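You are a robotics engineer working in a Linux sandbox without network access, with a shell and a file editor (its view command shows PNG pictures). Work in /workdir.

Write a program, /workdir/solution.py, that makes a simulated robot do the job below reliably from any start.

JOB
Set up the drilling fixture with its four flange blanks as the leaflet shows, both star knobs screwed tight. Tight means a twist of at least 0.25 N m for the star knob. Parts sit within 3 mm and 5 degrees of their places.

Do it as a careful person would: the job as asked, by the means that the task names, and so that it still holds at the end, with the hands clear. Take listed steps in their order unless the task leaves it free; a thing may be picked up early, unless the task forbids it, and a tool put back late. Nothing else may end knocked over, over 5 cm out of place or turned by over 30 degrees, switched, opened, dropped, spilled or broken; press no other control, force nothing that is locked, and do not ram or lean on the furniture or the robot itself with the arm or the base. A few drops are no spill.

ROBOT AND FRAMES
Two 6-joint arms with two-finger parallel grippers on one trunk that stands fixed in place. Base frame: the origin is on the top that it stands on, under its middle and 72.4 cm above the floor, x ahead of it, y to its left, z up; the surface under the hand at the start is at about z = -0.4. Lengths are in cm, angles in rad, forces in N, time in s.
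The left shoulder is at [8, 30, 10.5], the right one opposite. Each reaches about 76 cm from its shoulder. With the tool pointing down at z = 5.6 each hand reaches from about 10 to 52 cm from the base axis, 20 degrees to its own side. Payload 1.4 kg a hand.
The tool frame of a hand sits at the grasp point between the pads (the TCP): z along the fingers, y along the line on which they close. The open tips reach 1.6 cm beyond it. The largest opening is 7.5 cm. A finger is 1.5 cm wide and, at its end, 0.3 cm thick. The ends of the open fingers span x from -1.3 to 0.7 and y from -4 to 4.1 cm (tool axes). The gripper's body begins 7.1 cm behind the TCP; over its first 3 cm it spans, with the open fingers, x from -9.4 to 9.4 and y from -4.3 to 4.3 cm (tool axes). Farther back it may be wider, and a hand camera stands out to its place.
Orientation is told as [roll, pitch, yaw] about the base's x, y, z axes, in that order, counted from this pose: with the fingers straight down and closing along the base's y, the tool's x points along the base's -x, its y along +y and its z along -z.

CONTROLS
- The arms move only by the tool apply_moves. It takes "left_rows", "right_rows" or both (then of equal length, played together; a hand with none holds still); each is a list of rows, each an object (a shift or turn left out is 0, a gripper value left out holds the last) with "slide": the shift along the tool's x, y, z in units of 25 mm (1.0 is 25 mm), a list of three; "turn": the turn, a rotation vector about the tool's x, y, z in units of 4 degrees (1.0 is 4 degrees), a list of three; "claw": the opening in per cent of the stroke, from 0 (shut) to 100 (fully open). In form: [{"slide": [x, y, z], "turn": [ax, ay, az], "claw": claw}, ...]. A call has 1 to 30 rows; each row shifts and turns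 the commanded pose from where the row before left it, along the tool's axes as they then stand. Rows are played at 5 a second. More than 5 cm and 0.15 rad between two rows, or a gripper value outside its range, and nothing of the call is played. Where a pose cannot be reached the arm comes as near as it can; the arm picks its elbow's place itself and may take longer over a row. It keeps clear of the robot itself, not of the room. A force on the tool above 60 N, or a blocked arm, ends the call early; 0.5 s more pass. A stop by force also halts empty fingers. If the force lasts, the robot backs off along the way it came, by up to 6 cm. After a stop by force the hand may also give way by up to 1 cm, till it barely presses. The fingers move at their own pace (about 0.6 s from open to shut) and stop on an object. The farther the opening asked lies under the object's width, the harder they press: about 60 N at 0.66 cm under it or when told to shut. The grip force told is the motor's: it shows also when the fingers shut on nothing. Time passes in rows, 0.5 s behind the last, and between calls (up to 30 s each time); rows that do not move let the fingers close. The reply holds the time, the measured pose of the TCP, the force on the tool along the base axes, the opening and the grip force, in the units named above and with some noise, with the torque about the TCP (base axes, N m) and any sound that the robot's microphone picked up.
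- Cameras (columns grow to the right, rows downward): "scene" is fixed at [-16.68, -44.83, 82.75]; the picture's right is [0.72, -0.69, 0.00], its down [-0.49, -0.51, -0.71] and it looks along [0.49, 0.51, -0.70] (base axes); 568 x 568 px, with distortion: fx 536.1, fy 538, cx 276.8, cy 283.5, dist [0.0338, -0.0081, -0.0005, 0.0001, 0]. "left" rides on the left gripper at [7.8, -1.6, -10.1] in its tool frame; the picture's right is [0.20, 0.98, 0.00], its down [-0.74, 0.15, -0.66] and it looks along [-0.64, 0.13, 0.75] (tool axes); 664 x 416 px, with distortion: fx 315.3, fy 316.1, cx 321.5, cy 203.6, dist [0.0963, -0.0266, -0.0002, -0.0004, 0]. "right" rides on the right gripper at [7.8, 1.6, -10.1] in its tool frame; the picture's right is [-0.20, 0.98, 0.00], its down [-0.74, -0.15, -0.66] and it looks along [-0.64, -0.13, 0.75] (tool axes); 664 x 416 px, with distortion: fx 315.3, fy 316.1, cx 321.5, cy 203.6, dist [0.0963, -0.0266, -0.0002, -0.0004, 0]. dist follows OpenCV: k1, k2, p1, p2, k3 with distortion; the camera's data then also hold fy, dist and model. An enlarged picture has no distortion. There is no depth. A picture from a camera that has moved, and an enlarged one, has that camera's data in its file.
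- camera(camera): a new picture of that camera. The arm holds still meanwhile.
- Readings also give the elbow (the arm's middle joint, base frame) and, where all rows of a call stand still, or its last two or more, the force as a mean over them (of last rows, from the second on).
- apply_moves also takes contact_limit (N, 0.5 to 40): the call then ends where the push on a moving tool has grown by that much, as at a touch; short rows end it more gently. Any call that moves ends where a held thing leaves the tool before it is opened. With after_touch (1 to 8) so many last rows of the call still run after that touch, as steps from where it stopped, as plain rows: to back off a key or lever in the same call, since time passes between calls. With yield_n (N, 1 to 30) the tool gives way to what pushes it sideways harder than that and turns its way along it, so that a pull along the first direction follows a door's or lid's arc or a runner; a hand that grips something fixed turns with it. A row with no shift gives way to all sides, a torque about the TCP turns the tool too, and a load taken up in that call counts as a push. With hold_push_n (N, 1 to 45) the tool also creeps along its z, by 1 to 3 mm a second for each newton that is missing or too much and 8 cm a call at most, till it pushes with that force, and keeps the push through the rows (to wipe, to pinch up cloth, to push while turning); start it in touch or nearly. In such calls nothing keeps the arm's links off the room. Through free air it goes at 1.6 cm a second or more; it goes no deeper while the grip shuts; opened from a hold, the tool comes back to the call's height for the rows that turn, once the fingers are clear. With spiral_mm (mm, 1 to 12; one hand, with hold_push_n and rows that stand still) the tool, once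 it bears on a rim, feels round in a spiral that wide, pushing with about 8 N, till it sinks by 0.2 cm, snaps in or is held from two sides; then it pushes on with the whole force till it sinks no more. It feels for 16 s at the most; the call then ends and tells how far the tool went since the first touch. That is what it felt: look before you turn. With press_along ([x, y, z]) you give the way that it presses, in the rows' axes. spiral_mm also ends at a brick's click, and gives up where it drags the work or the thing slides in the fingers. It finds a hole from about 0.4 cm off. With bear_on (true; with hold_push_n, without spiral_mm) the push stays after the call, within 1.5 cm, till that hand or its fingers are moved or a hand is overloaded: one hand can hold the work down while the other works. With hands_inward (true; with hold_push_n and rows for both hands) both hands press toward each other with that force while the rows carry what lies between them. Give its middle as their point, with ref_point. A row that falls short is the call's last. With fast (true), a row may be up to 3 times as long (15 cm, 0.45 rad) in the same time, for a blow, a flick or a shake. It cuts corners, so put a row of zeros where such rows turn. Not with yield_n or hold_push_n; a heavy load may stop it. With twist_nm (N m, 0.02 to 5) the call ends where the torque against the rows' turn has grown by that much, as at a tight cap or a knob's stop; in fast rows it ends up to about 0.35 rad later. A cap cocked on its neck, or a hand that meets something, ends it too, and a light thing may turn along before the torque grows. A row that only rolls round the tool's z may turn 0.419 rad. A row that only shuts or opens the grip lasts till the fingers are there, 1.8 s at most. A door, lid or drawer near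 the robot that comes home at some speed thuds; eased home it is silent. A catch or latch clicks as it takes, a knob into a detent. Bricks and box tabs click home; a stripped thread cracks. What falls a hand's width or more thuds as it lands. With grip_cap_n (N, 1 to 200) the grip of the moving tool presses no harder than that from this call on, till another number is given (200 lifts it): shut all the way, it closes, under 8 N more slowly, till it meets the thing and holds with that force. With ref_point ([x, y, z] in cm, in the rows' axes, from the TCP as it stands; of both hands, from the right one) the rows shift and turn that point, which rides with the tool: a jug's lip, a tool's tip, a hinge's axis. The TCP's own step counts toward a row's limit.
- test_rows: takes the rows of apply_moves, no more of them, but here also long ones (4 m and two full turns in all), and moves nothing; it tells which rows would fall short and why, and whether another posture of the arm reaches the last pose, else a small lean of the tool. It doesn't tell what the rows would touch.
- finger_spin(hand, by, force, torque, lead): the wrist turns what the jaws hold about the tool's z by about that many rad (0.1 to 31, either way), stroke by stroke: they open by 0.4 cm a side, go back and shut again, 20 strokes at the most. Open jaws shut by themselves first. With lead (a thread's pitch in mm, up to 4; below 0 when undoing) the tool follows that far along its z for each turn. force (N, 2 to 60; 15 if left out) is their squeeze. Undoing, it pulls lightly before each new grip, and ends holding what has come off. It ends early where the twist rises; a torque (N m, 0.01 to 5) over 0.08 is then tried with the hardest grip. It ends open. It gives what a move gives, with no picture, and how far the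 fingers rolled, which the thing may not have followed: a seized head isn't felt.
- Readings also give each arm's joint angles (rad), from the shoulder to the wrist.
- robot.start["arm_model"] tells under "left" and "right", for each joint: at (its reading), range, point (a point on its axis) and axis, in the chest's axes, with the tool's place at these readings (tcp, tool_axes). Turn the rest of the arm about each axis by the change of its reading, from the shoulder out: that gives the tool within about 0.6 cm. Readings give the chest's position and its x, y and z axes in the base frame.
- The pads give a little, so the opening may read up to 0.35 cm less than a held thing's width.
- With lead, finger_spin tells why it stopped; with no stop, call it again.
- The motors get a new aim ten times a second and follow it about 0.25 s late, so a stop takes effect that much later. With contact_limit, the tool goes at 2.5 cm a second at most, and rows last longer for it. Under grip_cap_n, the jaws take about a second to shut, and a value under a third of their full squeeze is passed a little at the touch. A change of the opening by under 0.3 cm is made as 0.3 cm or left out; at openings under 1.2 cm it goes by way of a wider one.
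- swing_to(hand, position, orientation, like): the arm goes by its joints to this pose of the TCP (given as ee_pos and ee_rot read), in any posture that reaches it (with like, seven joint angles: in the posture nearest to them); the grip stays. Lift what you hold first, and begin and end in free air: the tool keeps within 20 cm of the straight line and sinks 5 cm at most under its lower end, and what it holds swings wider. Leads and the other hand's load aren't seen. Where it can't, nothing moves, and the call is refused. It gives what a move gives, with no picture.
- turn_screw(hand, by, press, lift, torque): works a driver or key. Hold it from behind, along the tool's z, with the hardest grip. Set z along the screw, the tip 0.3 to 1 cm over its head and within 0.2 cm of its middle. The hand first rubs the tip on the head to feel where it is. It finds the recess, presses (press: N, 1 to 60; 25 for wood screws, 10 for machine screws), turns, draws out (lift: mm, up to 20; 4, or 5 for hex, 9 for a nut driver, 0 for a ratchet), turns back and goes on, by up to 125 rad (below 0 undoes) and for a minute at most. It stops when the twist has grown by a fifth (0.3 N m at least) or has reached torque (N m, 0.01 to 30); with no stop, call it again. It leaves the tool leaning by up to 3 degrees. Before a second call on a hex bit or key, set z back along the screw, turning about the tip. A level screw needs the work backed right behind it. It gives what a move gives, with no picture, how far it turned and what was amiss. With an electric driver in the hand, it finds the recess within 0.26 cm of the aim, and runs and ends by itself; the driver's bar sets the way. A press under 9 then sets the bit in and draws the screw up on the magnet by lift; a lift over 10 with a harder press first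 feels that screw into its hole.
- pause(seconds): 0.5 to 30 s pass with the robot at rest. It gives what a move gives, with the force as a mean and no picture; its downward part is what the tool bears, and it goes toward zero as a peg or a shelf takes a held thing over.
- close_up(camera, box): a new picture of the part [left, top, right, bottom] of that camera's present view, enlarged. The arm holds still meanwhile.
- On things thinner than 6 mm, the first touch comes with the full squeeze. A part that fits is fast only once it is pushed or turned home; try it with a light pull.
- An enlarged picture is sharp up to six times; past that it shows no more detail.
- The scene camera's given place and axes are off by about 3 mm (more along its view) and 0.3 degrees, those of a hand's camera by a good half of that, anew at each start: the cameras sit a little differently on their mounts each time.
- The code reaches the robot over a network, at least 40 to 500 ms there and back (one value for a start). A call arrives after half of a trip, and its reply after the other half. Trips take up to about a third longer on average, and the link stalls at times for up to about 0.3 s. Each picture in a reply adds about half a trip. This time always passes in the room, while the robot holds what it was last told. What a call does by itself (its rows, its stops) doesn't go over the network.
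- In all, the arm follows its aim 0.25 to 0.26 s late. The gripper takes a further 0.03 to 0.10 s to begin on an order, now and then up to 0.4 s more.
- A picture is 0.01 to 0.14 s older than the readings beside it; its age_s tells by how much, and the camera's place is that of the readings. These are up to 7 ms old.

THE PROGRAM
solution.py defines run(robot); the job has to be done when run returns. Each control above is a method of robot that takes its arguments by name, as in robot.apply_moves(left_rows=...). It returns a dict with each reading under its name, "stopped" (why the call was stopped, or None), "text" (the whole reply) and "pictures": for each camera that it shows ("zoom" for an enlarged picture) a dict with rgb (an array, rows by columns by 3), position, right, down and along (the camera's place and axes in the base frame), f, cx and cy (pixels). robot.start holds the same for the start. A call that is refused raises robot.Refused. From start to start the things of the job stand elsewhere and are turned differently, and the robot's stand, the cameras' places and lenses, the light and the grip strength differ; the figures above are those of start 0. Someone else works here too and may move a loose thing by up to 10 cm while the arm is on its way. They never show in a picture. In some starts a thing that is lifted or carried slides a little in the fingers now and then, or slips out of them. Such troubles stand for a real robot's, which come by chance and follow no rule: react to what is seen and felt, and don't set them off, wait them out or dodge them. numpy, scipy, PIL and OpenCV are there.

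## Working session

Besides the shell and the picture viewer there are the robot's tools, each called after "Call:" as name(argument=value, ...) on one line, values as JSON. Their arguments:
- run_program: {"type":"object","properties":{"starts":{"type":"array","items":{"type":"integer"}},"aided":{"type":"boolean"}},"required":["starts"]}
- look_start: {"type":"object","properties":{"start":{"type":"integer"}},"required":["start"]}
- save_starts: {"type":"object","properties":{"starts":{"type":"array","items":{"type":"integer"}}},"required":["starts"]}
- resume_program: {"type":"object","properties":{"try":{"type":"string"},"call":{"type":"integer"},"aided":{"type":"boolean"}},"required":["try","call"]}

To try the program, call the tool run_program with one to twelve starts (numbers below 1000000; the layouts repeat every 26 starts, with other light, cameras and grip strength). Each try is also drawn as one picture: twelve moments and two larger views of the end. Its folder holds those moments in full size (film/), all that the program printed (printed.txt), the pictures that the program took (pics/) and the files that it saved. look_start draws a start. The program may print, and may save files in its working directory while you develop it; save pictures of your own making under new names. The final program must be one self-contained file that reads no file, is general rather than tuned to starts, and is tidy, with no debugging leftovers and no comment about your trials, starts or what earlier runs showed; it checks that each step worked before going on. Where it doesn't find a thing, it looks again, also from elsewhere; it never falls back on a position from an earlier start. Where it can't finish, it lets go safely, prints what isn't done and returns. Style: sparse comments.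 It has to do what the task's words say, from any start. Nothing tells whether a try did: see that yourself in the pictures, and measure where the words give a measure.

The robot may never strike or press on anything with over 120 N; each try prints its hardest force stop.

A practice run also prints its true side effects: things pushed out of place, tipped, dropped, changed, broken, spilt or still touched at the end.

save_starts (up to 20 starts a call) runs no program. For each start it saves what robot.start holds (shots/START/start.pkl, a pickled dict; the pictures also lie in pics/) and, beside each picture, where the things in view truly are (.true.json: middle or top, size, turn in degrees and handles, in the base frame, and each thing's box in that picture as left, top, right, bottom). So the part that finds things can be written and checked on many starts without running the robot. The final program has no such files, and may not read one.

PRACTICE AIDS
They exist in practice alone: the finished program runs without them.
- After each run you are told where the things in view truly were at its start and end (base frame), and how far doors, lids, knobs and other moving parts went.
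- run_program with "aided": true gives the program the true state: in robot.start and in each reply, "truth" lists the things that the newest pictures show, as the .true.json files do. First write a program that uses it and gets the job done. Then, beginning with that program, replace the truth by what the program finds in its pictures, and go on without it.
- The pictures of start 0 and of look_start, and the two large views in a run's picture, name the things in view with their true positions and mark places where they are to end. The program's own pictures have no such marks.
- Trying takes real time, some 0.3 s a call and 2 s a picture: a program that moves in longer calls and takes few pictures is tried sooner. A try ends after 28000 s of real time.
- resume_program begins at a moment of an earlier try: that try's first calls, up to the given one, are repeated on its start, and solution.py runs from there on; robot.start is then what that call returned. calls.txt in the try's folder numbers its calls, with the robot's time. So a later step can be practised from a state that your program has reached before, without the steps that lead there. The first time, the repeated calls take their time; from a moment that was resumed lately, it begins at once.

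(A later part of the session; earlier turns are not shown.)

```bash
cd /workdir && cat src/55_calib.py src/58_route.py src/60_arm.py
```

```text
# ---------------------------------------------------------------- arms

class Calibration:
    """Learns where a hand truly is from where its camera is seen to be.

    The values are a shift of the base, a shift and turn of the camera on its mount and,
    for each joint, an offset, a yield to weight and a play that follows weight or motion.
    """
    SIGMA = np.r_[[1.2, 0.8, 0.7], [0.15] * 3, [0.003] * 3,
                  np.array([1, 1, 2, 3, 3, 3, 0.01, 0.1, 0.3, 0.4, 0.4, 0.1,
                            0.01, 0.1, 0.1, 0.2, 0.3, 0.3, 0.1, 0.05, 0.05, 0.1, 0.3, 0.6]) * DEG]
    SCATTER = np.diag([0.06] * 3 + [0.003] * 3) ** 2

    def __init__(self, kinematics, mount):
        self.nominal, self.given_mount = kinematics, mount
        self.kinematics, self.mount = copy.copy(kinematics), mount
        self.values, self.expected = np.zeros(33), np.zeros(33)
        self.prior = np.diag(self.SIGMA ** -2.0)
        self.information = self.prior
        self.sightings = []

    def causes(self, q, heading):
        torques = self.nominal.weight_torques(q)
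        return np.array([np.ones(6), torques, np.tanh(torques / 0.05), heading])

    def error(self, causes):
        return (causes * self.values[9:].reshape(4, 6)).sum(0)

    def predict(self, q, causes):
        """The camera's pose, and how it changes with the values."""
        q = q + self.error(causes)
        camera = self.kinematics.tool(q) @ self.mount
        into = np.kron(np.eye(2), camera[:3, :3].T)
        by_joint = into @ self.kinematics.jacobian(q, camera[:3, 3])
        return camera, np.hstack([into[:, :3], np.eye(6)] + [by_joint * cause for cause in causes])

    def add_mount(self, fit):
        self.prior[3:9, 3:9] = np.linalg.inv(fit.spread)
        self.expected[3:9] = fit.x
        self.update()

    def add(self, q, heading, camera, spread):
        self.sightings.append((q, self.causes(q, heading), camera, np.linalg.inv(spread + self.SCATTER)))
        for _ in range(3 if len(self.sightings) < 4 else 1):
            self.update()

    def update(self):
        self.information, pull = self.prior.copy(), self.prior @ (self.expected - self.values)
        for q, causes, seen, weight in self.sightings:
            camera, J = self.predict(q, causes)
            self.information += J.T @ weight @ J
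            pull += J.T @ weight @ difference(camera, seen)
        self.values = self.values + np.linalg.solve(self.information, pull)
        self.kinematics.base = self.nominal.base + self.values[:3]
        self.mount = nudged(self.given_mount, self.values[3:9])

    def doubt(self, q):
        """How far the camera may be off along and about its axes."""
        J = self.predict(q, self.causes(q, np.zeros(6)))[1]
        return J @ np.linalg.solve(self.information, J.T) + self.SCATTER


class Router:
    """Finds a way by the joints that keeps clear of everything, by more the farther it is from its ends."""
    LEVERS = np.array([22, 22, 16, 10, 8, 6])

    def __init__(self, arm, goal, shape):
        self.arm, self.shape, self.blocks = arm, shape, arm.room.blocks()
        self.ends = np.array([arm.q, goal])
        self.tips = arm.true.tool(self.ends)[:, :3, 3]
        self.allowed = arm.clearance(self.ends, shape, self.blocks, arm.other.q) - 0.1
        self.is_free = functools.lru_cache(None)(self.check)

    def check(self, a, b, margin):
        joints = np.linspace(a, b, int(abs(np.subtract(a, b)) @ self.LEVERS) + 3)[1:]
        away = np.maximum(cdist(self.arm.true.tool(joints)[:, :3, 3], self.tips) - 2, 0)
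        needed = np.minimum((self.allowed + 0.09 * margin * away).min(1), margin)
        return (self.arm.clearance(joints, self.shape, self.blocks, self.arm.other.q) >= needed).all()

    def passable(self, way, margin):
        return all(self.is_free(a, b, margin) for a, b in zip(way, way[1:]))

    def posture(self, q):
        return tuple(np.clip(q, np.maximum(self.arm.true.low + 0.03, [-9, -9, 0.55, -9, -9, -9]), self.arm.true.high - 0.03))

    def retreats(self, q):
        true = self.arm.true
        lifted, room = true.solve(shifted(true.tool(q), np.outer([2, 5], EZ)))
        raised = [q + [0, -up, fold, 0, 0, 0] for up, fold in
                  ((0.06, 0), (0.12, 0), (0.25, 0), (0.4, 0), (0.1, -0.3), (0.45, 0.3), (0.8, 0.6))]
        tucked = [[q[0], -0.1, 1.4, 1.3, 0, q[5]], [q[0], -0.5, 2.0, 1.45, 0, 0]]
        return [[tuple(q)]] + [[tuple(q), self.posture(r)] for r in [*lifted[room > 0.03], *raised, *tucked]]

    def ways(self):
        """Ways to try and their margins: plain ones first, then those that two growing trees offer."""
        trees, rng = [self.retreats(q) for q in self.ends], self.arm.rig.random
        plain = sorted((a + b[::-1] for a, b in itertools.product(*trees)), key=lambda way: abs(np.diff(way, axis=0)).max(1).sum())
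        yield from ((way, margin) for margin in (2.0, 1.2) for way in plain)
        trees = [[way for way in tree if self.passable(way, 1.0)] for tree in trees]

        def closest(tree, q):
            return min(tree, key=lambda way: abs(np.subtract(way[-1], q)) @ self.LEVERS)

        for tree in trees * 300:
            aim = rng.uniform([min(self.ends[:, 0]) - 0.4, -0.6, 0.9, 0.2, -0.8, -1.9], [max(self.ends[:, 0]) + 0.4, 0.9, 2.4, 1.5, 0.8, 1.9])
            aim[2] -= aim[1]
            way = closest(tree, aim)
            node = self.posture(way[-1] + (aim - way[-1]) * rng.uniform(0.2, 0.9) ** 2)
            if self.is_free(way[-1], node, 1.0):
                tree.append(way + [node])
                yield closest(trees[0], node) + closest(trees[1], node)[::-1], 1.0

    def waypoints(self):
        for way, margin in self.ways():
            if self.passable(way, margin):
                path = [way[0]]
                for node, after in zip(way[1:], way[2:]):
                    if not self.is_free(path[-1], after, margin):
                        path.append(node)
                return np.array(path[1:] + [way[-1]])
        raise Trouble('no free way for the %s arm' % self.arm.name)


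class Arm:
    """Joint angles are those that the robot reads; poses are the true ones."""
    STROKE = 7.5
    FRICTION = np.array([0.006, 0.004, 0.004, 0.012, 0.012, 0.011])
    LOAD_FRICTION = np.array([0, 0.0021, 0.0021, 0.005, 0.01, 0])
    WORKING = np.array([0, 0.5, 1.4, 1.2, 0, 0])

    def __init__(self, rig, name):
        start = rig.robot.start
        self.rig, self.room, self.name, self.other = rig, rig.room, name, None
        self.nominal = Kinematics(start['arm_model'][name], start['chest position'])
        self.side = np.sign(self.nominal.base[1])
        self.q, self.heading = self.nominal.from_reading(start[name + '_joint angles']), np.zeros(6)
        self.read(start)
        self.calibration = Calibration(self.nominal, inverse(self.nominal.tool(self.q)) @ camera_pose(start['pictures'][name]))
        self.true = self.calibration.kinematics
        self.command, self.tracked = self.q, False
        self.lead = np.outer([-1, 1], np.ones(6))
        self.bias = np.zeros(6)
        self.held, self.parked, self.failures = None, False, []
        self.rest = self.resting_postures()[0]

    def read(self, reply):
        q = self.nominal.from_reading(reply[self.name + '_joint angles'])
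        tool = self.nominal.tool(q)
        R = Rotation.from_euler('xyz', reply[self.name + '_ee_rot']).as_matrix() @ TOOL_DOWN
        off = np.r_[reply[self.name + '_ee_pos'] - tool[:3, 3], rotvec(R @ tool[:3, :3].T)]
        J = self.nominal.jacobian(q, tool[:3, 3])
        q = q + J.T @ np.linalg.solve(J @ J.T + np.diag([600] * 3 + [1] * 3), off)
        self.heading = np.clip(self.heading + (q - self.q) / 0.006, -1, 1)
        self.q, self.opening = q, reply[self.name + '_opening']
        self.force, self.torque = reply[self.name + '_contact_force'], reply[self.name + '_torque']

    def error(self, q, heading=np.zeros(6)):
        return self.calibration.error(self.calibration.causes(q, heading)) + self.bias

    def pose(self):
        return self.true.tool(self.q + self.error(self.q, self.heading))

    def solve(self, poses):
        """Rough joint angles for any array of poses, and their distance from the limits."""
        q, room = self.true.solve(poses)
        q = q - self.error(self.WORKING)
        bend = np.where(room < -0.15, room, q[..., 2] - Kinematics.FORE_BEND - 0.22)
        return q, np.minimum(np.minimum(q - self.true.low, self.true.high - q).min(-1), bend)

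    def joints_for(self, pose):
        true = self.true.solve(pose)[0]
        q = true - self.error(self.q, self.heading)
        return true - self.error(q, np.clip(self.heading + (q - self.q) / 0.006, -1, 1))

    def holds_on(self):
        return self.held is not None and self.opening > 0.4 * self.held.width

    def shape(self):
        beads_ = [hand_beads(self.opening)]
        return np.vstack(beads_ + ([carried(self.held.solid, self.held.pose)] if self.held else []))

    def spheres(self, q):
        links = self.true.links(q + self.error(self.WORKING))
        return np.concatenate([placed(T, shape) for T, shape in zip(links, LINKS + [HAND_ROUGHLY])], -2)

    def body_clearance(self, joints, shape, blocks, other=None):
        """How far the links stay from the blocks, and links and hand from the rest of the robot."""
        upper, fore, wrist, tool = self.true.links(joints + self.error(self.WORKING))
        links = np.concatenate([placed(upper, LINKS[0][-1:]), placed(fore, LINKS[1]), placed(wrist, LINKS[2])], -2)
        robot = np.vstack([POLE + [*self.room.origin, 0], self.other.spheres(self.other.rest if other is None else other)])
        own = clearance(placed(inverse(upper) @ tool, shape), UPPER_ARM) + 1.0
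        outer = gap_between(np.concatenate([links, placed(tool, shape)], -2), robot) - 0.3
        upper, _, _, tool = self.nominal.links(joints)
        as_read = np.minimum(clearance(placed(inverse(upper) @ tool, shape), UPPER_ARM), clearance(placed(tool, shape), ARM_BASES))
        return np.min([clearance(links, blocks), outer, own, as_read + 0.3], axis=0)

    def clearance(self, joints, shape, blocks, other=None):
        hand = placed(self.true.tool(joints + self.error(self.WORKING)), shape)
        return np.minimum(clearance(hand, blocks), self.body_clearance(joints, shape, blocks, other))

    def rows_to(self, path):
        rows, last = [], self.command
        for q in path:
            tools = self.nominal.tool(np.linspace(last, q, 6))
            moves = np.array([difference(a, b) for a, b in zip(tools, tools[1:])])
            count = int(5 * max(norm(moves[:, :3], axis=1).max() / 4.6, norm(moves[:, 3:], axis=1).max() / 0.14)) + 1
            between = np.linspace(last, q, count + 1)
            tools = self.nominal.tool(between)
            for a, b, end in zip(tools, tools[1:], between[1:]):
                d = difference(a, b)
                rows.append(({'slide': (d[:3] / 2.5).tolist(), 'turn': (d[3:] / DEG / 4).tolist()}, end))
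            last = q
        return rows

    def regain_track(self):
        """Rows are steps from the commanded pose, which a stop leaves unknown; this sets it anew."""
        q = np.clip(self.q - [0, 0.03, 0, 0, 0, 0], self.true.low + 0.02, self.true.high - 0.02)
        tool = self.nominal.tool(q)
        angles = Rotation.from_matrix(tool[:3, :3] @ TOOL_DOWN).as_euler('xyz')
        with contextlib.suppress(Trouble):
            if not self.rig.call('swing_to', hand=self.name, position=tool[:3, 3].tolist(), orientation=angles.tolist(),
                                 like=self.nominal.to_reading(q))['stopped']:
                self.command, self.tracked = q, True

    def play(self, path, opening=None, still=3, **options):
        """Commands the joints through the path; returns why the robot stopped early, if it did."""
        rows = self.rows_to([*path] + [path[-1]] * still)
        if opening is not None:
            rows[0][0]['claw'] = float(np.clip(100 * opening / self.STROKE, 0, 100))
        for first in range(0, len(rows), 30):
            batch, ends = zip(*rows[first:first + 30])
            reply = self.rig.call('apply_moves', **{self.name + '_rows': list(batch)}, **options)
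            if reply['stopped']:
                return reply['stopped']
            if 'out of reach' not in reply['text']:
                self.command = ends[-1]
        return None

    def friction(self, q):
        """How far the joints trail their commands."""
        return self.FRICTION + self.LOAD_FRICTION * abs(self.nominal.weight_torques(q))

    def led(self, path):
        """The commands that draw the joints along the path against their friction."""
        way = np.clip(np.diff(np.vstack([self.q, path]), axis=0) / 0.001, -1, 1)
        leads = (self.lead.mean(0) + way * (self.lead[1] - self.lead[0]) / 2) * [self.friction(q) for q in path]
        return np.clip(path + leads, self.true.low + 0.002, self.true.high - 0.002)

    def move(self, path, opening=None):
        """Takes the joints through free air, and learns from where they stop how far to lead them."""
        start, last = self.q, np.diff(np.vstack([self.q, path]), axis=0)[-1]
        stopped = self.play(self.led(np.array(path)), opening)
        if stopped or abs(self.q - path[-1]).max() > 0.05:
            self.tracked = False
            raise Trouble('the %s arm fell short (%s)' % (self.name, stopped))
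        misses = np.clip((path[-1] - self.q) / self.friction(self.q), -0.6, 0.6)
        for j in np.flatnonzero(abs(last) > 0.001):
            self.lead[int(last[j] > 0), j] += misses[j] * (0.35 if abs(self.q[j] - start[j]) > 0.0015 else 0.7)
        self.lead = np.clip(self.lead, [[-2.4], [0.1]], [[-0.1], [2.4]])

    def line(self, poses, step):
        path = []
        for a, b in zip([self.pose(), *poses], poses):
            d = difference(a, b)
            count = int(max(norm(d[:3]) / step, norm(d[3:]) / 0.12)) + 1
            path += [self.joints_for(blend(a, b, (k + 1) / count)) for k in range(count)]

    def glide(self, poses, step=1.0, free=True):
        """Takes the hand along straight lines through the poses."""
        path = self.line(poses, step)
        if free:
            self.move(path)
        elif stopped := self.play(self.led(path)):
            raise Trouble('the %s hand was held up (%s)' % (self.name, stopped))

    def settle(self, pose, allowed):
        self.glide([pose], 0.4)
        for _ in range(4):
            if norm(self.pose()[:3, 3] - pose[:3, 3]) > allowed:
                step = self.joints_for(pose) - self.q
                self.move([self.q + step * (abs(step) * [35, 35, 30, 22, 16, 4] > allowed / 2)])
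        if norm(self.pose()[:3, 3] - pose[:3, 3]) > allowed + 0.35:
            raise Trouble('the %s hand does not get there' % self.name)

    def grip(self, opening, **options):
        self.play(self.led([self.q]), opening, **options)

    def travel(self, goal, opening=None):
        self.parked = False
        if not self.tracked:
            self.regain_track()
        shape = self.shape() if opening is None else np.vstack([self.shape(), hand_beads(opening)])
        path = Router(self, goal, shape).waypoints()
        before = np.vstack([self.q, path])[-2]
        easing = goal + (before - goal) * min(0.5, 0.03 / max(abs(before - goal).max(), 1e-6))
        self.bias = np.zeros(6)
        self.move(np.vstack([path[:-1], easing, goal]), opening)

    def resting_postures(self):
        """Postures out of the way, those that hide the least of the table first."""
        spots = np.array([(x, y, 0) for x in range(8, 60, 4) for y in range(-62, 63, 4)], float)
        weights = np.exp(-((spots[:, 0] - 35) / 22) ** 2 - (spots[:, 1] / 45) ** 2)
        eye = self.rig.scene.pose[:3, 3]

        def cost(q):
            spheres = self.spheres(q)
            offsets = spheres[:, :3] - eye
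            hidden = (norm(offsets, axis=1) ** 2 - (unit(spots - eye) @ offsets.T) ** 2 < spheres[:, 3] ** 2).any(1)
            return weights @ hidden + 3 * abs(q[0])

        return sorted((np.array([self.side * yaw, shoulder, 1.55 - shoulder, 1.3, 0, 0])
                       for yaw in (0.9, 1.3, 1.7, 2.1) for shoulder in (-0.3, 0.3)), key=cost)

    def park(self):
        self.travel(self.rest)
        self.parked = True

    def viewpoints(self, point, near, far, count=300):
        """Postures from which the hand camera looks down at the point."""
        rng = self.rig.random
        bearing = np.arctan2(*(point - self.true.base)[1::-1])
        pitch, swing, roll = rng.uniform([-0.75, -0.5, -1.9], [0.45, 0.5, 1.9], (count, 3)).T
        R = about(2, bearing) @ about(1, pitch) @ about(0, swing) @ about(2, roll) @ TOOL_DOWN
        mount = self.calibration.mount
        sight = mount[:3, :3] @ unit([0, -0.33, 1])
        aims = mount[:3, 3] + rng.uniform(near, far, (count, 1)) * sight
        joints, room = self.solve(frame(point - (R @ aims[..., None])[..., 0], R))
        joints = joints[(room > 0.06) & ((R @ sight)[:, 2] < -0.62)]
        return joints[self.clearance(joints, self.shape(), self.room.blocks() + [slab(400, 400, -9, 4.5)]) > 2]

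    def masked(self, view):
        for piece in finger_pieces(self.opening):
            view.hide(apply(view.pose @ inverse(self.calibration.mount), piece))
        self.rig.mask_robot(view, [self.other])
        return view

    def outlook(self, q):
        """What the hand camera would have in view in a posture."""
        view = blank_view(self.rig.robot.start['pictures'][self.name])
        view.pose = self.true.tool(q + self.error(q)) @ self.calibration.mount
        return self.masked(view)

    def look(self, point=None, radius=0):
        """A picture of all that the hand camera sees, or of the surroundings of a point."""
        return self.masked(self.rig.picture(self.name, self.pose() @ self.calibration.mount, point, radius))

    def calibrate_mount(self, views):
        lines = [(np.array(line) + [0, self.opening / 2, 0]) * [1, side, 1] for line in FINGER_RIDGES for side in (1, -1)]
        ridges, mount = Ridges(lines, 0.2), self.calibration.given_mount
        views = [View(view.rgb, view.f, view.centre, mount) for view in views]
        fit = fit_edges(lambda x: [(view, nudged(mount, x), ridges, np.eye(4), ()) for view in views],
                        Calibration.SIGMA[3:9], 6)
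        if fit.score > 0.5:
            self.calibration.add_mount(fit)

    def sight_plate(self, view, learn=True):
        """Corrects the view and the calibration by the plate that it shows."""
        things = fixture(self.room.plate)
        covers = self.room.fitted + ([Thing(self.held.kind, self.pose() @ self.held.pose)] if self.held else [])
        doubt = np.sqrt(np.diag(self.calibration.doubt(self.q)))
        camera = turned_onto(view, things) if doubt[3:].max() > 0.8 * DEG else view.pose
        span = view.f * np.clip(2.5 * doubt[3:].max(), 0.012, 0.025)
        fit = fit_edges(lambda x: staged(view, nudged(camera, x), things, covers), 5 * doubt, span)
        if fit.score < 0.45 or fit.count < 25:
            return None
        view.pose = nudged(camera, fit.x)
        if learn:
            self.calibration.add(self.q, self.heading, view.pose, fit.spread)
            self.bias = np.zeros(6)
        camera, scatter = self.pose() @ self.calibration.mount, 4 * Calibration.SCATTER
        step = scatter @ np.linalg.solve(scatter + fit.spread / 4, difference(camera, view.pose))
        J = self.true.jacobian(self.q + self.error(self.q, self.heading), camera[:3, 3])
        self.bias = self.bias + np.linalg.solve(J, np.kron(np.eye(2), camera[:3, :3]) @ step)
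        return fit

    def calibrate(self):
        views = []
        choices = list(self.viewpoints(self.room.plate[:3, 3], 22, 44, 600)[:120])
        for _ in range(12):
            if len(views) == 6 or not choices:
                break
            gains = [np.linalg.slogdet(self.calibration.doubt(q))[1] - 0.5 * abs(q - self.q).max() for q in choices]
            with contextlib.suppress(Trouble):
                self.travel(choices.pop(int(np.argmax(gains))), self.STROKE)
                view = self.look()
                if self.sight_plate(view):
                    views.append(view)
        if len(views) < 3:
            raise Trouble('the %s hand camera cannot make out the plate' % self.name)
        self.calibrate_mount(views[:3])
        return views


class Rig:
    def __init__(self, robot):
        self.robot, self.room, self.random = robot, Room(), np.random.default_rng(0)
        self.scene = blank_view(robot.start['pictures']['scene'])
        self.arms = [Arm(self, 'left'), Arm(self, 'right')]
        self.arms[0].other, self.arms[1].other = self.arms[::-1]

    def call(self, control, **arguments):
        try:
            reply = getattr(self.robot, control)(**arguments)
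        except self.robot.Refused as refusal:
            raise Trouble('%s was refused: %s' % (control, refusal))
        for arm in self.arms:
            if arm.name + '_ee_pos' in reply:
                arm.read(reply)
            if reply.get('stopped') or arm.name + ' hand out of reach' in reply.get('text', ''):
                arm.command, arm.tracked = arm.q, False
        return reply

    def picture(self, camera, pose, point=None, radius=0):
        whole = self.robot.start['pictures'][camera]
        size = np.array(whole['rgb'].shape[1::-1], float)
        box = np.r_[0, 0, size]
        if point is not None:
            local = apply(inverse(pose), point)
            half = np.minimum(max(whole['f'] * radius / max(local[2], 1), size[0] / 12), size / 2)
            middle = np.clip([whole['cx'], whole['cy']] + whole['f'] * local[:2] / max(local[2], 1), half, size - half)
            box = np.r_[np.ceil(middle - half), np.floor(middle + half)]
        zoom = self.call('close_up', camera=camera, box=box.tolist())['pictures']['zoom']
        return View(zoom['rgb'], zoom['f'], (zoom['cx'], zoom['cy']), pose)

    def mask_robot(self, view, arms):
        spheres = np.vstack([POLE + [*self.room.origin, 0]] + [arm.spheres(arm.q) for arm in arms])
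        for centre, radius in zip(spheres[:, :3], spheres[:, 3] + 0.7):
            view.hide(centre + circle(radius, 0, 9)[0] @ turn_onto(EZ, unit(centre - view.pose[:3, 3])).T)

    def overlook(self, point=None, radius=0):
        view = self.picture('scene', self.scene.pose, point, radius)
        self.mask_robot(view, self.arms)
        return view

    def use(self, arm):
        if not arm.other.parked:
            arm.other.park()
```

```bash
cd /workdir && cat src/65_find.py src/70_spot.py src/75_survey.py
```

```text
# ---------------------------------------------------------------- finding the furniture

def turned_onto(view, things):
    """The camera's pose, turned so that the edges of the things fall on those in the picture."""
    wide = View(np.zeros((1200, 1200, 1), np.uint8), view.f, (600, 600), view.pose)
    found = [(pose, outline(wide, solid, pose, others)) for _, _, solid, pose, others in staged(wide, view.pose, things)]
    points = np.vstack([apply(inverse(view.pose) @ pose, edges[0]) for pose, edges in found]).astype(np.float32)
    normals = doubled(np.vstack([edges[2] for _, edges in found])).astype(np.float32)
    field, best = view.edge_field(3), []
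    for roll in np.arange(-9, 9.1, 1.5):
        turns = Rotation.from_rotvec(np.array(list(itertools.product(*[np.arange(-9, 9.1, 0.9)] * 2, [roll]))) * DEG)
        scores = (sample(field, view.pixels(points @ turns.as_matrix())) * normals).sum((1, 2))
        best.append((scores.max(), turns[int(scores.argmax())].as_matrix()))
    return view.pose @ frame(R=max(best, key=lambda pair: pair[0])[1])


def sweep(view, solid, origin, xs, ys, turns, keep=10):
    """The poses, out of a grid round the origin, in which the solid matches the picture best."""
    field, found = view.edge_field(1.6), []
    bands = np.array_split(ys, int(np.ptp(ys) / 25) + 1)
    for R, band in itertools.product(turns, bands):
        spots = apply(origin, [(x, y, 0) for x in xs for y in band])
        pose = frame(spots.mean(0), origin[:3, :3] @ R)
        points, along = solid.edges(apply(inverse(pose), view.pose[:3, 3]))
        points, along = (v[::len(points) // 70 + 1] @ pose[:3, :3].T for v in (points, along))
        tangents = view.project(pose[:3, 3] + points + 0.01 * along) - view.project(pose[:3, 3] + points)
        uv = view.pixels(np.float32(apply(inverse(view.pose), spots))[:, None] + np.float32(points @ view.pose[:3, :3]))
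        scores = -sample(field, uv).reshape(len(spots), -1) @ doubled(unit(tangents)).ravel()
        scores /= view.shows(uv).sum(1) + 0.4 * len(points)
        found.append((scores.max(), frame(spots[scores.argmax()], pose[:3, :3])))
    return [pose for _, pose in sorted(found, key=lambda pair: -pair[0])[:keep]]


def slid(pose, x):
    """The pose shifted by the first three values and turned about the vertical by the fourth."""
    return frame(pose[:3, 3] + x[:3], about(2, x[3]) @ pose[:3, :3])


def settle_on_table(views, make, pose, height_doubt, span=4):
    fit = fit_edges(lambda x: [item for view in views for item in staged(view, view.pose, make(slid(pose, x)))],
                    [1, 1, height_doubt, 0.06], span)
    return fit, slid(pose, fit.x)


def find_plate(rig, whole):
    guesses = sweep(whole, PLATE, frame([0, 0, rig.room.level + PLATE_HEIGHT]), np.arange(20, 52, 0.7), np.arange(-44, 44, 0.7),
                    about(2, np.arange(-180, 0, 4) * DEG))
    tried = [settle_on_table([whole], fixture, pose, 0.6) for pose in guesses]
    for _, pose in sorted(tried, key=lambda pair: -pair[0].score * pair[0].count / (pair[0].count + 100))[:3]:
        fit, pose = settle_on_table([rig.overlook(pose[:3, 3], 17)], fixture, pose, 1.0, 6)
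        if fit.score > 0.5 and fit.count > 120:
            return pose
    return None


def find_leaflet(room, views):
    origin = room.plate @ frame([0, 0, -PLATE_HEIGHT])
    guesses = sweep(views[0], LEAFLET, origin, np.arange(-22, 22, 0.8), np.arange(13, 36, 0.7),
                    about(2, np.arange(-30, 31, 2.5) * DEG) @ about(0, 60 * DEG))
    tried = [settle_on_table(views, lambda at: [Thing('leaflet', at, LEAFLET)], pose, 0.1) for pose in guesses]
    fit, pose = max(tried, key=lambda pair: pair[0].score * pair[0].count / (pair[0].count + 60))
    return Thing('leaflet', pose, LEAFLET)


def find_board(room, view, solid, side):
    origin = room.plate @ frame([28 * side, 7, -PLATE_HEIGHT])
    guesses = sweep(view.facing(origin[:3, 3], 26, 6), solid, origin, np.arange(-9, 9, 0.6), np.arange(-12, 12, 0.6),
                    about(2, np.arange(-45, 46, 5) * DEG), 4)
    tried = [settle_on_table([view], lambda at: [Thing('board', at, solid)], pose, 0.1, 7) for pose in guesses]
    fit, pose = max(tried, key=lambda pair: pair[0].weakest * pair[0].count / (pair[0].count + 40))
    return fit.weakest * fit.count / (fit.count + 20), Thing('board', pose, solid)


# ---------------------------------------------------------------- finding the parts

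RESTING_TILTS = {'pin': (0, 25, 51, 90, 128), 'ball': (0, 96), 'puck': (0, 90, 180), 'spring': (0, 90),
                 'flange': (0, 25, 90, 132, 180), 'washer': (0, 30, 90), 'knob': (0, 48, 90, 180),
                 'clamp': (0, 39, 90)}


DIRECTIONS = 12


def coarse_scale(kind):
    return 5 if kind == 'clamp' else 9


@functools.lru_cache(None)
def templates(kind, elevation, distance):
    """A part's edges in all its resting poses, seen from the south: column, row and direction of each point."""
    solid, turns, cells, sizes = SOLIDS[kind], [], [], []
    R = about(0, -PI / 2 - elevation * DEG)
    view = View(np.zeros((201, 201, 1), np.uint8), coarse_scale(kind) * distance, (100, 100), frame(-distance * R[:, 2], R))
    for tilt in RESTING_TILTS[kind]:
        headings = range(0, 360, {'clamp': 6, 'ball': 8, 'pin': 10}.get(kind, 15))
        if tilt in (0, 180):
            headings = {'clamp': range(0, 180, 6), 'knob': range(0, 45, 9)}.get(kind, [0])
        for heading in headings:
            turn = about(2, heading * DEG) @ about(0, tilt * DEG)
            _, uv, across = outline(view, solid, frame(-turn @ solid.middle, turn))
            direction = np.round(np.arctan2(across[:, 1], across[:, 0]) / PI * DIRECTIONS) % DIRECTIONS
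            turns.append(turn)
            cells.append(np.c_[np.round(uv - 100), direction][np.linspace(0, len(uv) - 1, 64).astype(int)])
            sizes.append(len(uv) * solid.spacing)
    return np.array(turns), np.array(cells, np.int32), np.array(sizes)


def edge_layers(crop):
    """At half the crop's size: how clearly an edge of each direction passes each pixel."""
    strength = norm(crop.slopes(), axis=2)
    clear = strength / (1 + 0.5 * strength + 0.5 * cv2.dilate(strength, np.ones((3, 3), np.uint8)))
    a = 2 * PI * np.arange(DIRECTIONS) / DIRECTIONS
    layers = np.maximum(crop.slopes() @ np.float32([np.cos(a), np.sin(a)]) / (strength[..., None] + 1e-6), 0) ** 2
    layers = cv2.dilate(layers * clear[..., None], np.ones((3, 3), np.uint8))
    layers = cv2.GaussianBlur(layers, (0, 0), 1.3)[::2, ::2]
    return layers - 0.5 * cv2.GaussianBlur(layers, (0, 0), 4)


def guesses(crop, layers, kind, reach):
    """The resting poses of a part that match the middle of the crop best, with their merits."""
    scale = coarse_scale(kind)
    sight, distance = crop.pose[:3, 2], crop.f / scale / 2
    turns, cells, sizes = templates(kind, 7 * round(np.arcsin(-sight[2]) / DEG / 7), 18 if distance < 30 else 70)
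    way = np.arange(-int(reach * scale), int(reach * scale) + 1)
    spots = np.array([(u, v) for u in way for v in way[u % 2::2]]) + crop.centre.astype(int) // 2
    stride = np.array([DIRECTIONS, DIRECTIONS * layers.shape[1], 1], np.int32)
    scores = np.array([layers.take((spots @ stride[:2])[:, None] + c @ stride, mode='clip').mean(1) for c in cells])
    merits = (scores.max(1) - 0.12 + 0.04 * (turns[:, 2, 2] > 0.99)) * sizes ** 0.5
    bearing = about(2, np.arctan2(crop.pose[1, 0], crop.pose[0, 0]))
    found = []
    for k in np.argsort(-merits)[:16]:
        R = bearing @ turns[k]
        if scores[k].max() > 0.2 and all(angle_between(R[:, 2], pose[:3, 2]) > 0.4 for _, _, pose in found):
            middle = crop.pose[:3, 3] + distance * crop.rays(2 * spots[scores[k].argmax()])
            found.append((merits[k], kind, frame(middle - R @ SOLIDS[kind].middle, R)))
    return found[:5 if kind == 'pin' else 3]


def grounded(room, solid, pose, eye):
    """The poses along the line of sight in which the solid rests on the table, a board or the plate."""
    middle = apply(pose, solid.middle)
    ray = (middle - eye) / (middle - eye)[2]
    lowest = apply(pose, solid.hull)[:, 2].min()
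    tops = [thing.blocks()[0] for thing in room.furniture if thing.kind in ('plate', 'board')]

    def depth(top, level):
        return top.distance(np.r_[(middle + ray * (level - lowest))[:2], top.pose[2, 3]])

    levels = [top.pose[2, 3] + top.half[2] for top in tops]
    levels = [level for top, level in zip(tops, levels) if depth(top, level) < -0.2]
    if not levels or all(depth(top, room.level) > 0 for top in tops):
        levels.append(room.level)
    return [shifted(pose, ray * (level - lowest)) for level in levels]


def swayed(solid, pose, x):
    """The pose shifted, and turned about the solid's middle, along the base's axes."""
    R = rot(x[3:6]) @ pose[:3, :3]
    return frame(apply(pose, solid.middle) + x[:3] - R @ solid.middle, R)


def colours(view, thing):
    """Lower quartile, median and upper quartile of the thing's tones; lightness counts from its surroundings."""
    middle = apply(inverse(view.pose), thing.centre())
    way = np.linspace(-1.4, 1.4, 27) * thing.solid.reach
    uv = view.pixels(middle + np.array(list(itertools.product(way, way, [0]))))
    uv = uv[view.shows(uv)]
    back = inverse(thing.pose)
    behind = view.pose[:3, 3] + view.rays(uv) * (middle[2] + 2 * thing.solid.reach)
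    own = thing.solid.hides(apply(back, behind), apply(back, view.pose[:3, 3]))
    if own.all() or not own.any():
        return np.zeros((3, 3))
    tones = sample(view.tones(1.0), uv)
    return np.percentile(tones[own] - [np.percentile(tones[~own, 0], 70), 0, 0], [20, 50, 80], axis=0).T


def looks_like(kind, tones):
    light, red, yellow = tones
    grey = -0.25 < yellow[0] < 0.27 and -0.17 < red[0] < 0.24
    return {'pin': grey and light[0] < -0.12, 'puck': yellow[2] > 0.5 and 0.1 < red[2] < 0.7,
            'spring': yellow[0] > 0.6 and red[1] < 0.6, 'knob': red[0] > 0.27 and red[1] > 0.75 * yellow[1],
            'clamp': yellow[1] < -0.14 and red[0] < -0.05}.get(kind, grey and light[1] > -0.7)


def refit(view, thing, covers, sigma=(0.5, 0.5, 0.3, 0.12, 0.12, 0.2), span=0.3, last_width=None):
    """Fits a part's pose to the picture; 'score' is the share of its edges that are there."""
    solid, pose = thing.solid, thing.pose
    scale = view.f / norm(thing.centre() - view.pose[:3, 3])
    fit = fit_edges(lambda x: staged(view, view.pose, [Thing(thing.kind, swayed(solid, pose, x))], covers),
                    sigma, span * scale, last_width=last_width or max(0.9, 0.045 * scale))
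    found = Thing(thing.kind, swayed(solid, pose, fit.x))
    found.score, found.eye = fit.weakest, view.pose[:3, 3]
    found.shown = fit.count / max(len(solid.edges(apply(inverse(found.pose), view.pose[:3, 3]))[0]), 1)
    evidence = fit.weakest - 0.25 + 0.05 * (found.pose[2, 2] > 0.95)
    facing = abs(found.pose[:3, 2] @ unit(found.eye - found.centre()))
    if facing < 0.3 and thing.kind in ('washer', 'clamp') or facing > 0.93 and thing.kind == 'ball':
        evidence *= 0.4
    found.merit = evidence * (fit.count * solid.spacing) ** 0.5
    found.quality = evidence * min(found.shown, 1) ** 2
    return found


def identify(room, view, point, kinds, reach=1.7):
    """The part that the picture shows near the point, if any."""
    crop = view.facing(point, reach + 3.3, 18)
    layers = edge_layers(crop)
    found = [(*guess, crop) for kind in kinds if kind != 'clamp' for guess in guesses(crop, layers, kind, reach)]
    if 'clamp' in kinds and (len(kinds) == 1 or np.percentile(crop.tones(1.0)[60:-60, 60:-60, 2], 15) < -0.12):
        crop = view.facing(point, 13, 10)
        found += [(*guess, crop) for guess in guesses(crop, edge_layers(crop), 'clamp', 6.5)]
    found = sorted((guess for guess in found if looks_like(guess[1], colours(guess[3], Thing(*guess[1:3])))),
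                   key=lambda guess: -guess[0])
    scale = np.clip(view.f / norm(point - view.pose[:3, 3]), 12, 24)
    best = None
    for merit, kind, guess, _ in found[:8]:
        if merit < 0.55 * found[0][0]:
            break
        for pose in grounded(room, SOLIDS[kind], guess, view.pose[:3, 3]):
            near = view.facing(Thing(kind, pose).centre(), 1.4 * SOLIDS[kind].reach, scale)
            thing = refit(near, Thing(kind, pose), room.near(Thing(kind, pose)))
            thing.tones, thing.coarse = colours(near, thing), merit
            if looks_like(kind, thing.tones) and (best is None or thing.merit > best.merit):
                best = thing
    if best:
        best.quality *= min(1, view.f / norm(point - view.pose[:3, 3]) / 12)
    return best


def notable_points(room, view):
    """Places on the table where edges of many directions meet."""
    scale = view.f / norm(view.on_level(np.array(view.free.shape[::-1]) * [0.5, 0.4], room.level) - view.pose[:3, 3])
    field = view.edge_field(0.7)
    found = np.zeros((0, 3))
    for blur in (0.9 * max(scale, 6), 0.55 * max(scale, 6)):
        variety = cv2.GaussianBlur(norm(field, axis=2), (0, 0), blur) - norm(cv2.GaussianBlur(field, (0, 0), blur), axis=2)
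        variety -= np.median(variety[view.free > 0]) if view.free.any() else 0
        peaks = np.argwhere((variety == cv2.dilate(variety, np.ones((5, 5)))) & (variety > 0.8 / max(blur, 9)))
        for peak in peaks[np.argsort(-variety[tuple(peaks.T)])]:
            point = view.on_level(peak[::-1], room.level + 1.5)
            if (norm(found - point, axis=1) > 1.8).all():
                found = np.vstack([found, point])
    sharp = view.f / norm(found - view.pose[:3, 3], axis=1) > 5
    return found[sharp & room.is_open(found)]


def in_line(view, thing, point, margin):
    """Whether the point lies before or behind the thing."""
    hull = cv2.convexHull(np.float32(view.project(apply(thing.pose, thing.solid.hull))))
    inward = cv2.pointPolygonTest(hull, tuple(view.project(point)), True)
    return inward > -margin * view.f / norm(point - view.pose[:3, 3])


def search(room, view, kinds, known=()):
    """The parts that the picture shows besides the known ones."""
    view, found, kept = room.bare(view), [], []
    for point in notable_points(room, view):
        if not any(in_line(view, thing, point, 0.6) for thing in known):
            thing = identify(room, view, point, kinds)
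            if thing and thing.score > 0.38 and thing.shown > 0.3:
                found.append(thing)
    for thing in sorted(found, key=lambda t: -t.merit):
        if not any(in_line(view, other, thing.centre(), 0.1) for other in [*known, *kept]):
            kept.append(thing)
    return kept


# ---------------------------------------------------------------- keeping track of the parts

COUNTS = {'pin': 4, 'ball': 1, 'puck': 1, 'spring': 2, 'flange': 4, 'clamp': 2, 'washer': 2, 'knob': 2}


def crossing(first, second):
    """Where the lines of sight of two sightings pass each other, and how closely."""
    rays = unit([first.centre() - first.eye, second.centre() - second.eye])
    A = rays.T * [1, -1]
    along = np.linalg.solve(A.T @ A + 0.02 * np.eye(2), A.T @ (second.centre() - first.centre()))
    ends = np.array([first.centre(), second.centre()]) + np.clip(along, -2.6, 2.6)[:, None] * rays
    return ends.mean(0), norm(ends[0] - ends[1])


class Survey:
    """Gathers sightings from all cameras and keeps the likeliest ones as the room's loose parts."""
    SURE, SETTLED = 0.16, 0.5

    def __init__(self, rig):
        self.rig, self.room, self.sightings = rig, rig.room, []
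        cells = np.array(list(itertools.product(np.arange(-63, 64, 3.0), np.arange(-45, 43, 3.0), [-PLATE_HEIGHT])))
        cells[(abs(cells[:, :2]) < np.divide(PLATE_SIZE, 2)).all(1), 2] = 0
        cells = cells[self.room.is_open(apply(self.room.plate, cells))]
        self.cells = apply(self.room.plate, cells)
        self.likely = np.exp(-(cells[:, 0] / 50) ** 4 - (cells[:, 1] / 33) ** 4) + 0.02
        self.unseen = self.likely.copy()

    def wanted(self, kind):
        taken = self.room.fitted + [arm.held for arm in self.rig.arms if arm.held]
        return COUNTS[kind] - sum(thing.kind == kind for thing in taken)

    def missing(self):
        return [kind for kind in COUNTS if
                sum(thing.kind == kind and thing.weight > self.SURE for thing in self.room.loose) < self.wanted(kind)]

    def choose(self):
        self.room.loose = chosen = []
        for thing in sorted(self.sightings, key=lambda t: -t.weight):
            if sum(other.kind == thing.kind for other in chosen) < self.wanted(thing.kind) and not any(
                    block.distance(thing.centre()) < -0.1 or norm(other.centre()[:2] - thing.centre()[:2]) < 1
                    for other in chosen for block in other.blocks()):
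                chosen.append(thing)

    def add(self, thing):
        thing.weight = thing.quality
        for other in self.sightings:
            middle, gap = crossing(thing, other)
            if other.kind == thing.kind and gap < 1.1:
                apart = norm(thing.centre() - other.centre())
                other.weight = other.weight + thing.weight if norm(thing.eye - other.eye) > 3 else max(other.weight, thing.weight)
                if thing.quality > other.quality:
                    other.pose, other.quality, other.eye = thing.pose, thing.quality, thing.eye
                if apart > 1:
                    other.pose = shifted(other.pose, middle - other.centre())
                break
        else:
            self.sightings.append(thing)
        self.choose()

    def forget(self, thing):
        self.sightings = [other for other in self.sightings if other is not thing and (
            other in self.room.loose or norm(other.centre() - thing.centre()) > 3)]
        self.choose()

    def doubt(self, point, radius):
        """Marks the surroundings of a point as not yet seen."""
        self.unseen = np.maximum(self.unseen, 2 / (1 + (norm((self.cells - point)[:, :2], axis=1) / radius) ** 3))

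    def visible(self, view):
        eye = view.pose[:3, 3]
        ring = self.cells[:, None] + np.array([(1.5, 0, 0), (-1.5, 0, 0), (0, 1.5, 0), (0, -1.5, 0), (0, 0, 3)])
        shown = view.shows(view.project(ring)).all(1) & (apply(inverse(view.pose), self.cells)[:, 2] > 8)
        lines = self.cells[:, None] + np.array([1, 2.5, 4])[:, None] * unit(eye - self.cells)[:, None]
        for thing in self.room.furniture:
            if thing.kind in ('plate', 'board'):
                shown &= (thing.blocks()[0].distance(lines + 0.5 * EZ) > 0).all(1) | (
                    thing.blocks()[0].distance(self.cells + 0.5 * EZ) < 0)
        return shown * np.clip(view.f / norm(self.cells - eye, axis=1) / 7 - 0.65, 0, 0.9)

    def note(self, view):
        known = [thing for thing in self.room.loose if thing.weight > self.SETTLED]
        for thing in search(self.room, view, [kind for kind in COUNTS if self.wanted(kind)], known):
            self.add(thing)
        self.unseen *= 1 - self.visible(self.room.bare(view))

    def from_above(self):
        """Searches enlarged scene pictures of what is not yet seen."""
        waiting = self.unseen * self.room.bare(self.rig.overlook()).shows(self.rig.scene.project(self.cells + EZ))
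        while waiting.max() > 0.3 and self.missing():
            uv = self.rig.scene.project(self.cells)
            middle = np.argmax((cdist(uv, uv, 'chebyshev') < 80) @ waiting)
            view = self.rig.overlook(self.cells[middle], 100 / self.rig.scene.f * apply(
                inverse(self.rig.scene.pose), self.cells[middle])[2])
            self.note(view)
            waiting[(abs(uv - uv[middle]) < 80).all(1)] = 0
        for thing in list(self.room.loose):
            if thing.weight < self.SURE:
                self.note(self.rig.overlook(thing.centre(), 2 * thing.solid.reach))

    def from_nearby(self):
        """Takes a hand camera to where it sees most of what is not yet seen."""
        options = []
        for cell in self.rig.random.choice(len(self.cells), 6, p=self.unseen ** 2 / (self.unseen ** 2).sum()):
            for arm in self.rig.arms:
                for q in arm.viewpoints(self.cells[cell], 20, 40, 100)[:6]:
                    options.append((self.unseen @ self.visible(arm.outlook(q)) / (1 + 0.1 * abs(q - arm.q).max()), arm, q))
        for _, arm, q in sorted(options, key=lambda option: -option[0])[:5]:
            with contextlib.suppress(Trouble):
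                self.rig.use(arm)
                arm.travel(q)
                return self.note(arm.look())
        return None

    def complete(self, kinds=tuple(COUNTS), views=20):
        """Looks on until all parts of these kinds are found."""
        for count in range(views):
            if set(kinds) & set(self.missing()):
                if count == 10:
                    self.unseen = np.maximum(self.unseen, self.likely)
                    for arm in self.rig.arms:
                        self.rig.use(arm)
                if count in (0, 10):
                    self.from_above()
                else:
                    self.from_nearby()
        return not set(kinds) & set(self.missing())


def find_fixture(rig):
    for choice in (0, 2, 5, 7):
        for arm in rig.arms:
            arm.rest = arm.resting_postures()[choice]
            arm.park()
        whole = rig.overlook()
        plate = find_plate(rig, whole)
        if plate is not None:
            return plate, whole
    raise Trouble('the fixture plate is not in sight')


def look_round(rig):
    """Finds the furniture, calibrates both arms on the plate and takes stock of the parts."""
    room = rig.room
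    room.plate, whole = find_fixture(rig)
    room.level = room.plate[2, 3] - PLATE_HEIGHT
    fixed = room.furniture = fixture(room.plate) + [find_leaflet(room, [whole])]
    places = [apply(room.plate, (28 * side, 7, -1)) for _, side in BOARDS]
    boards = [find_board(room, rig.overlook(place, 22), *board) for place, board in zip(places, BOARDS)]
    views = []
    for arm in sorted(rig.arms, key=lambda a: -norm(a.true.base - room.plate[:3, 3])):
        views += arm.calibrate()
        for k, place in enumerate(places):
            for q in arm.viewpoints(place, 30, 45)[:2]:
                if boards[k][0] < 0.5:
                    with contextlib.suppress(Trouble):
                        arm.travel(q)
                        boards[k] = max(boards[k], find_board(room, arm.look(), *BOARDS[k]), key=lambda pair: pair[0])
        arm.park()
    room.origin = np.mean([arm.calibration.values[:3] for arm in rig.arms], axis=0)
    room.furniture = fixed + [board for score, board in boards if score > 0.25]
    survey = Survey(rig)
    survey.from_above()
    for view in views:
        if survey.missing():
            survey.note(view)
    survey.complete()
    room.unknown_height = 0
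    return survey
```

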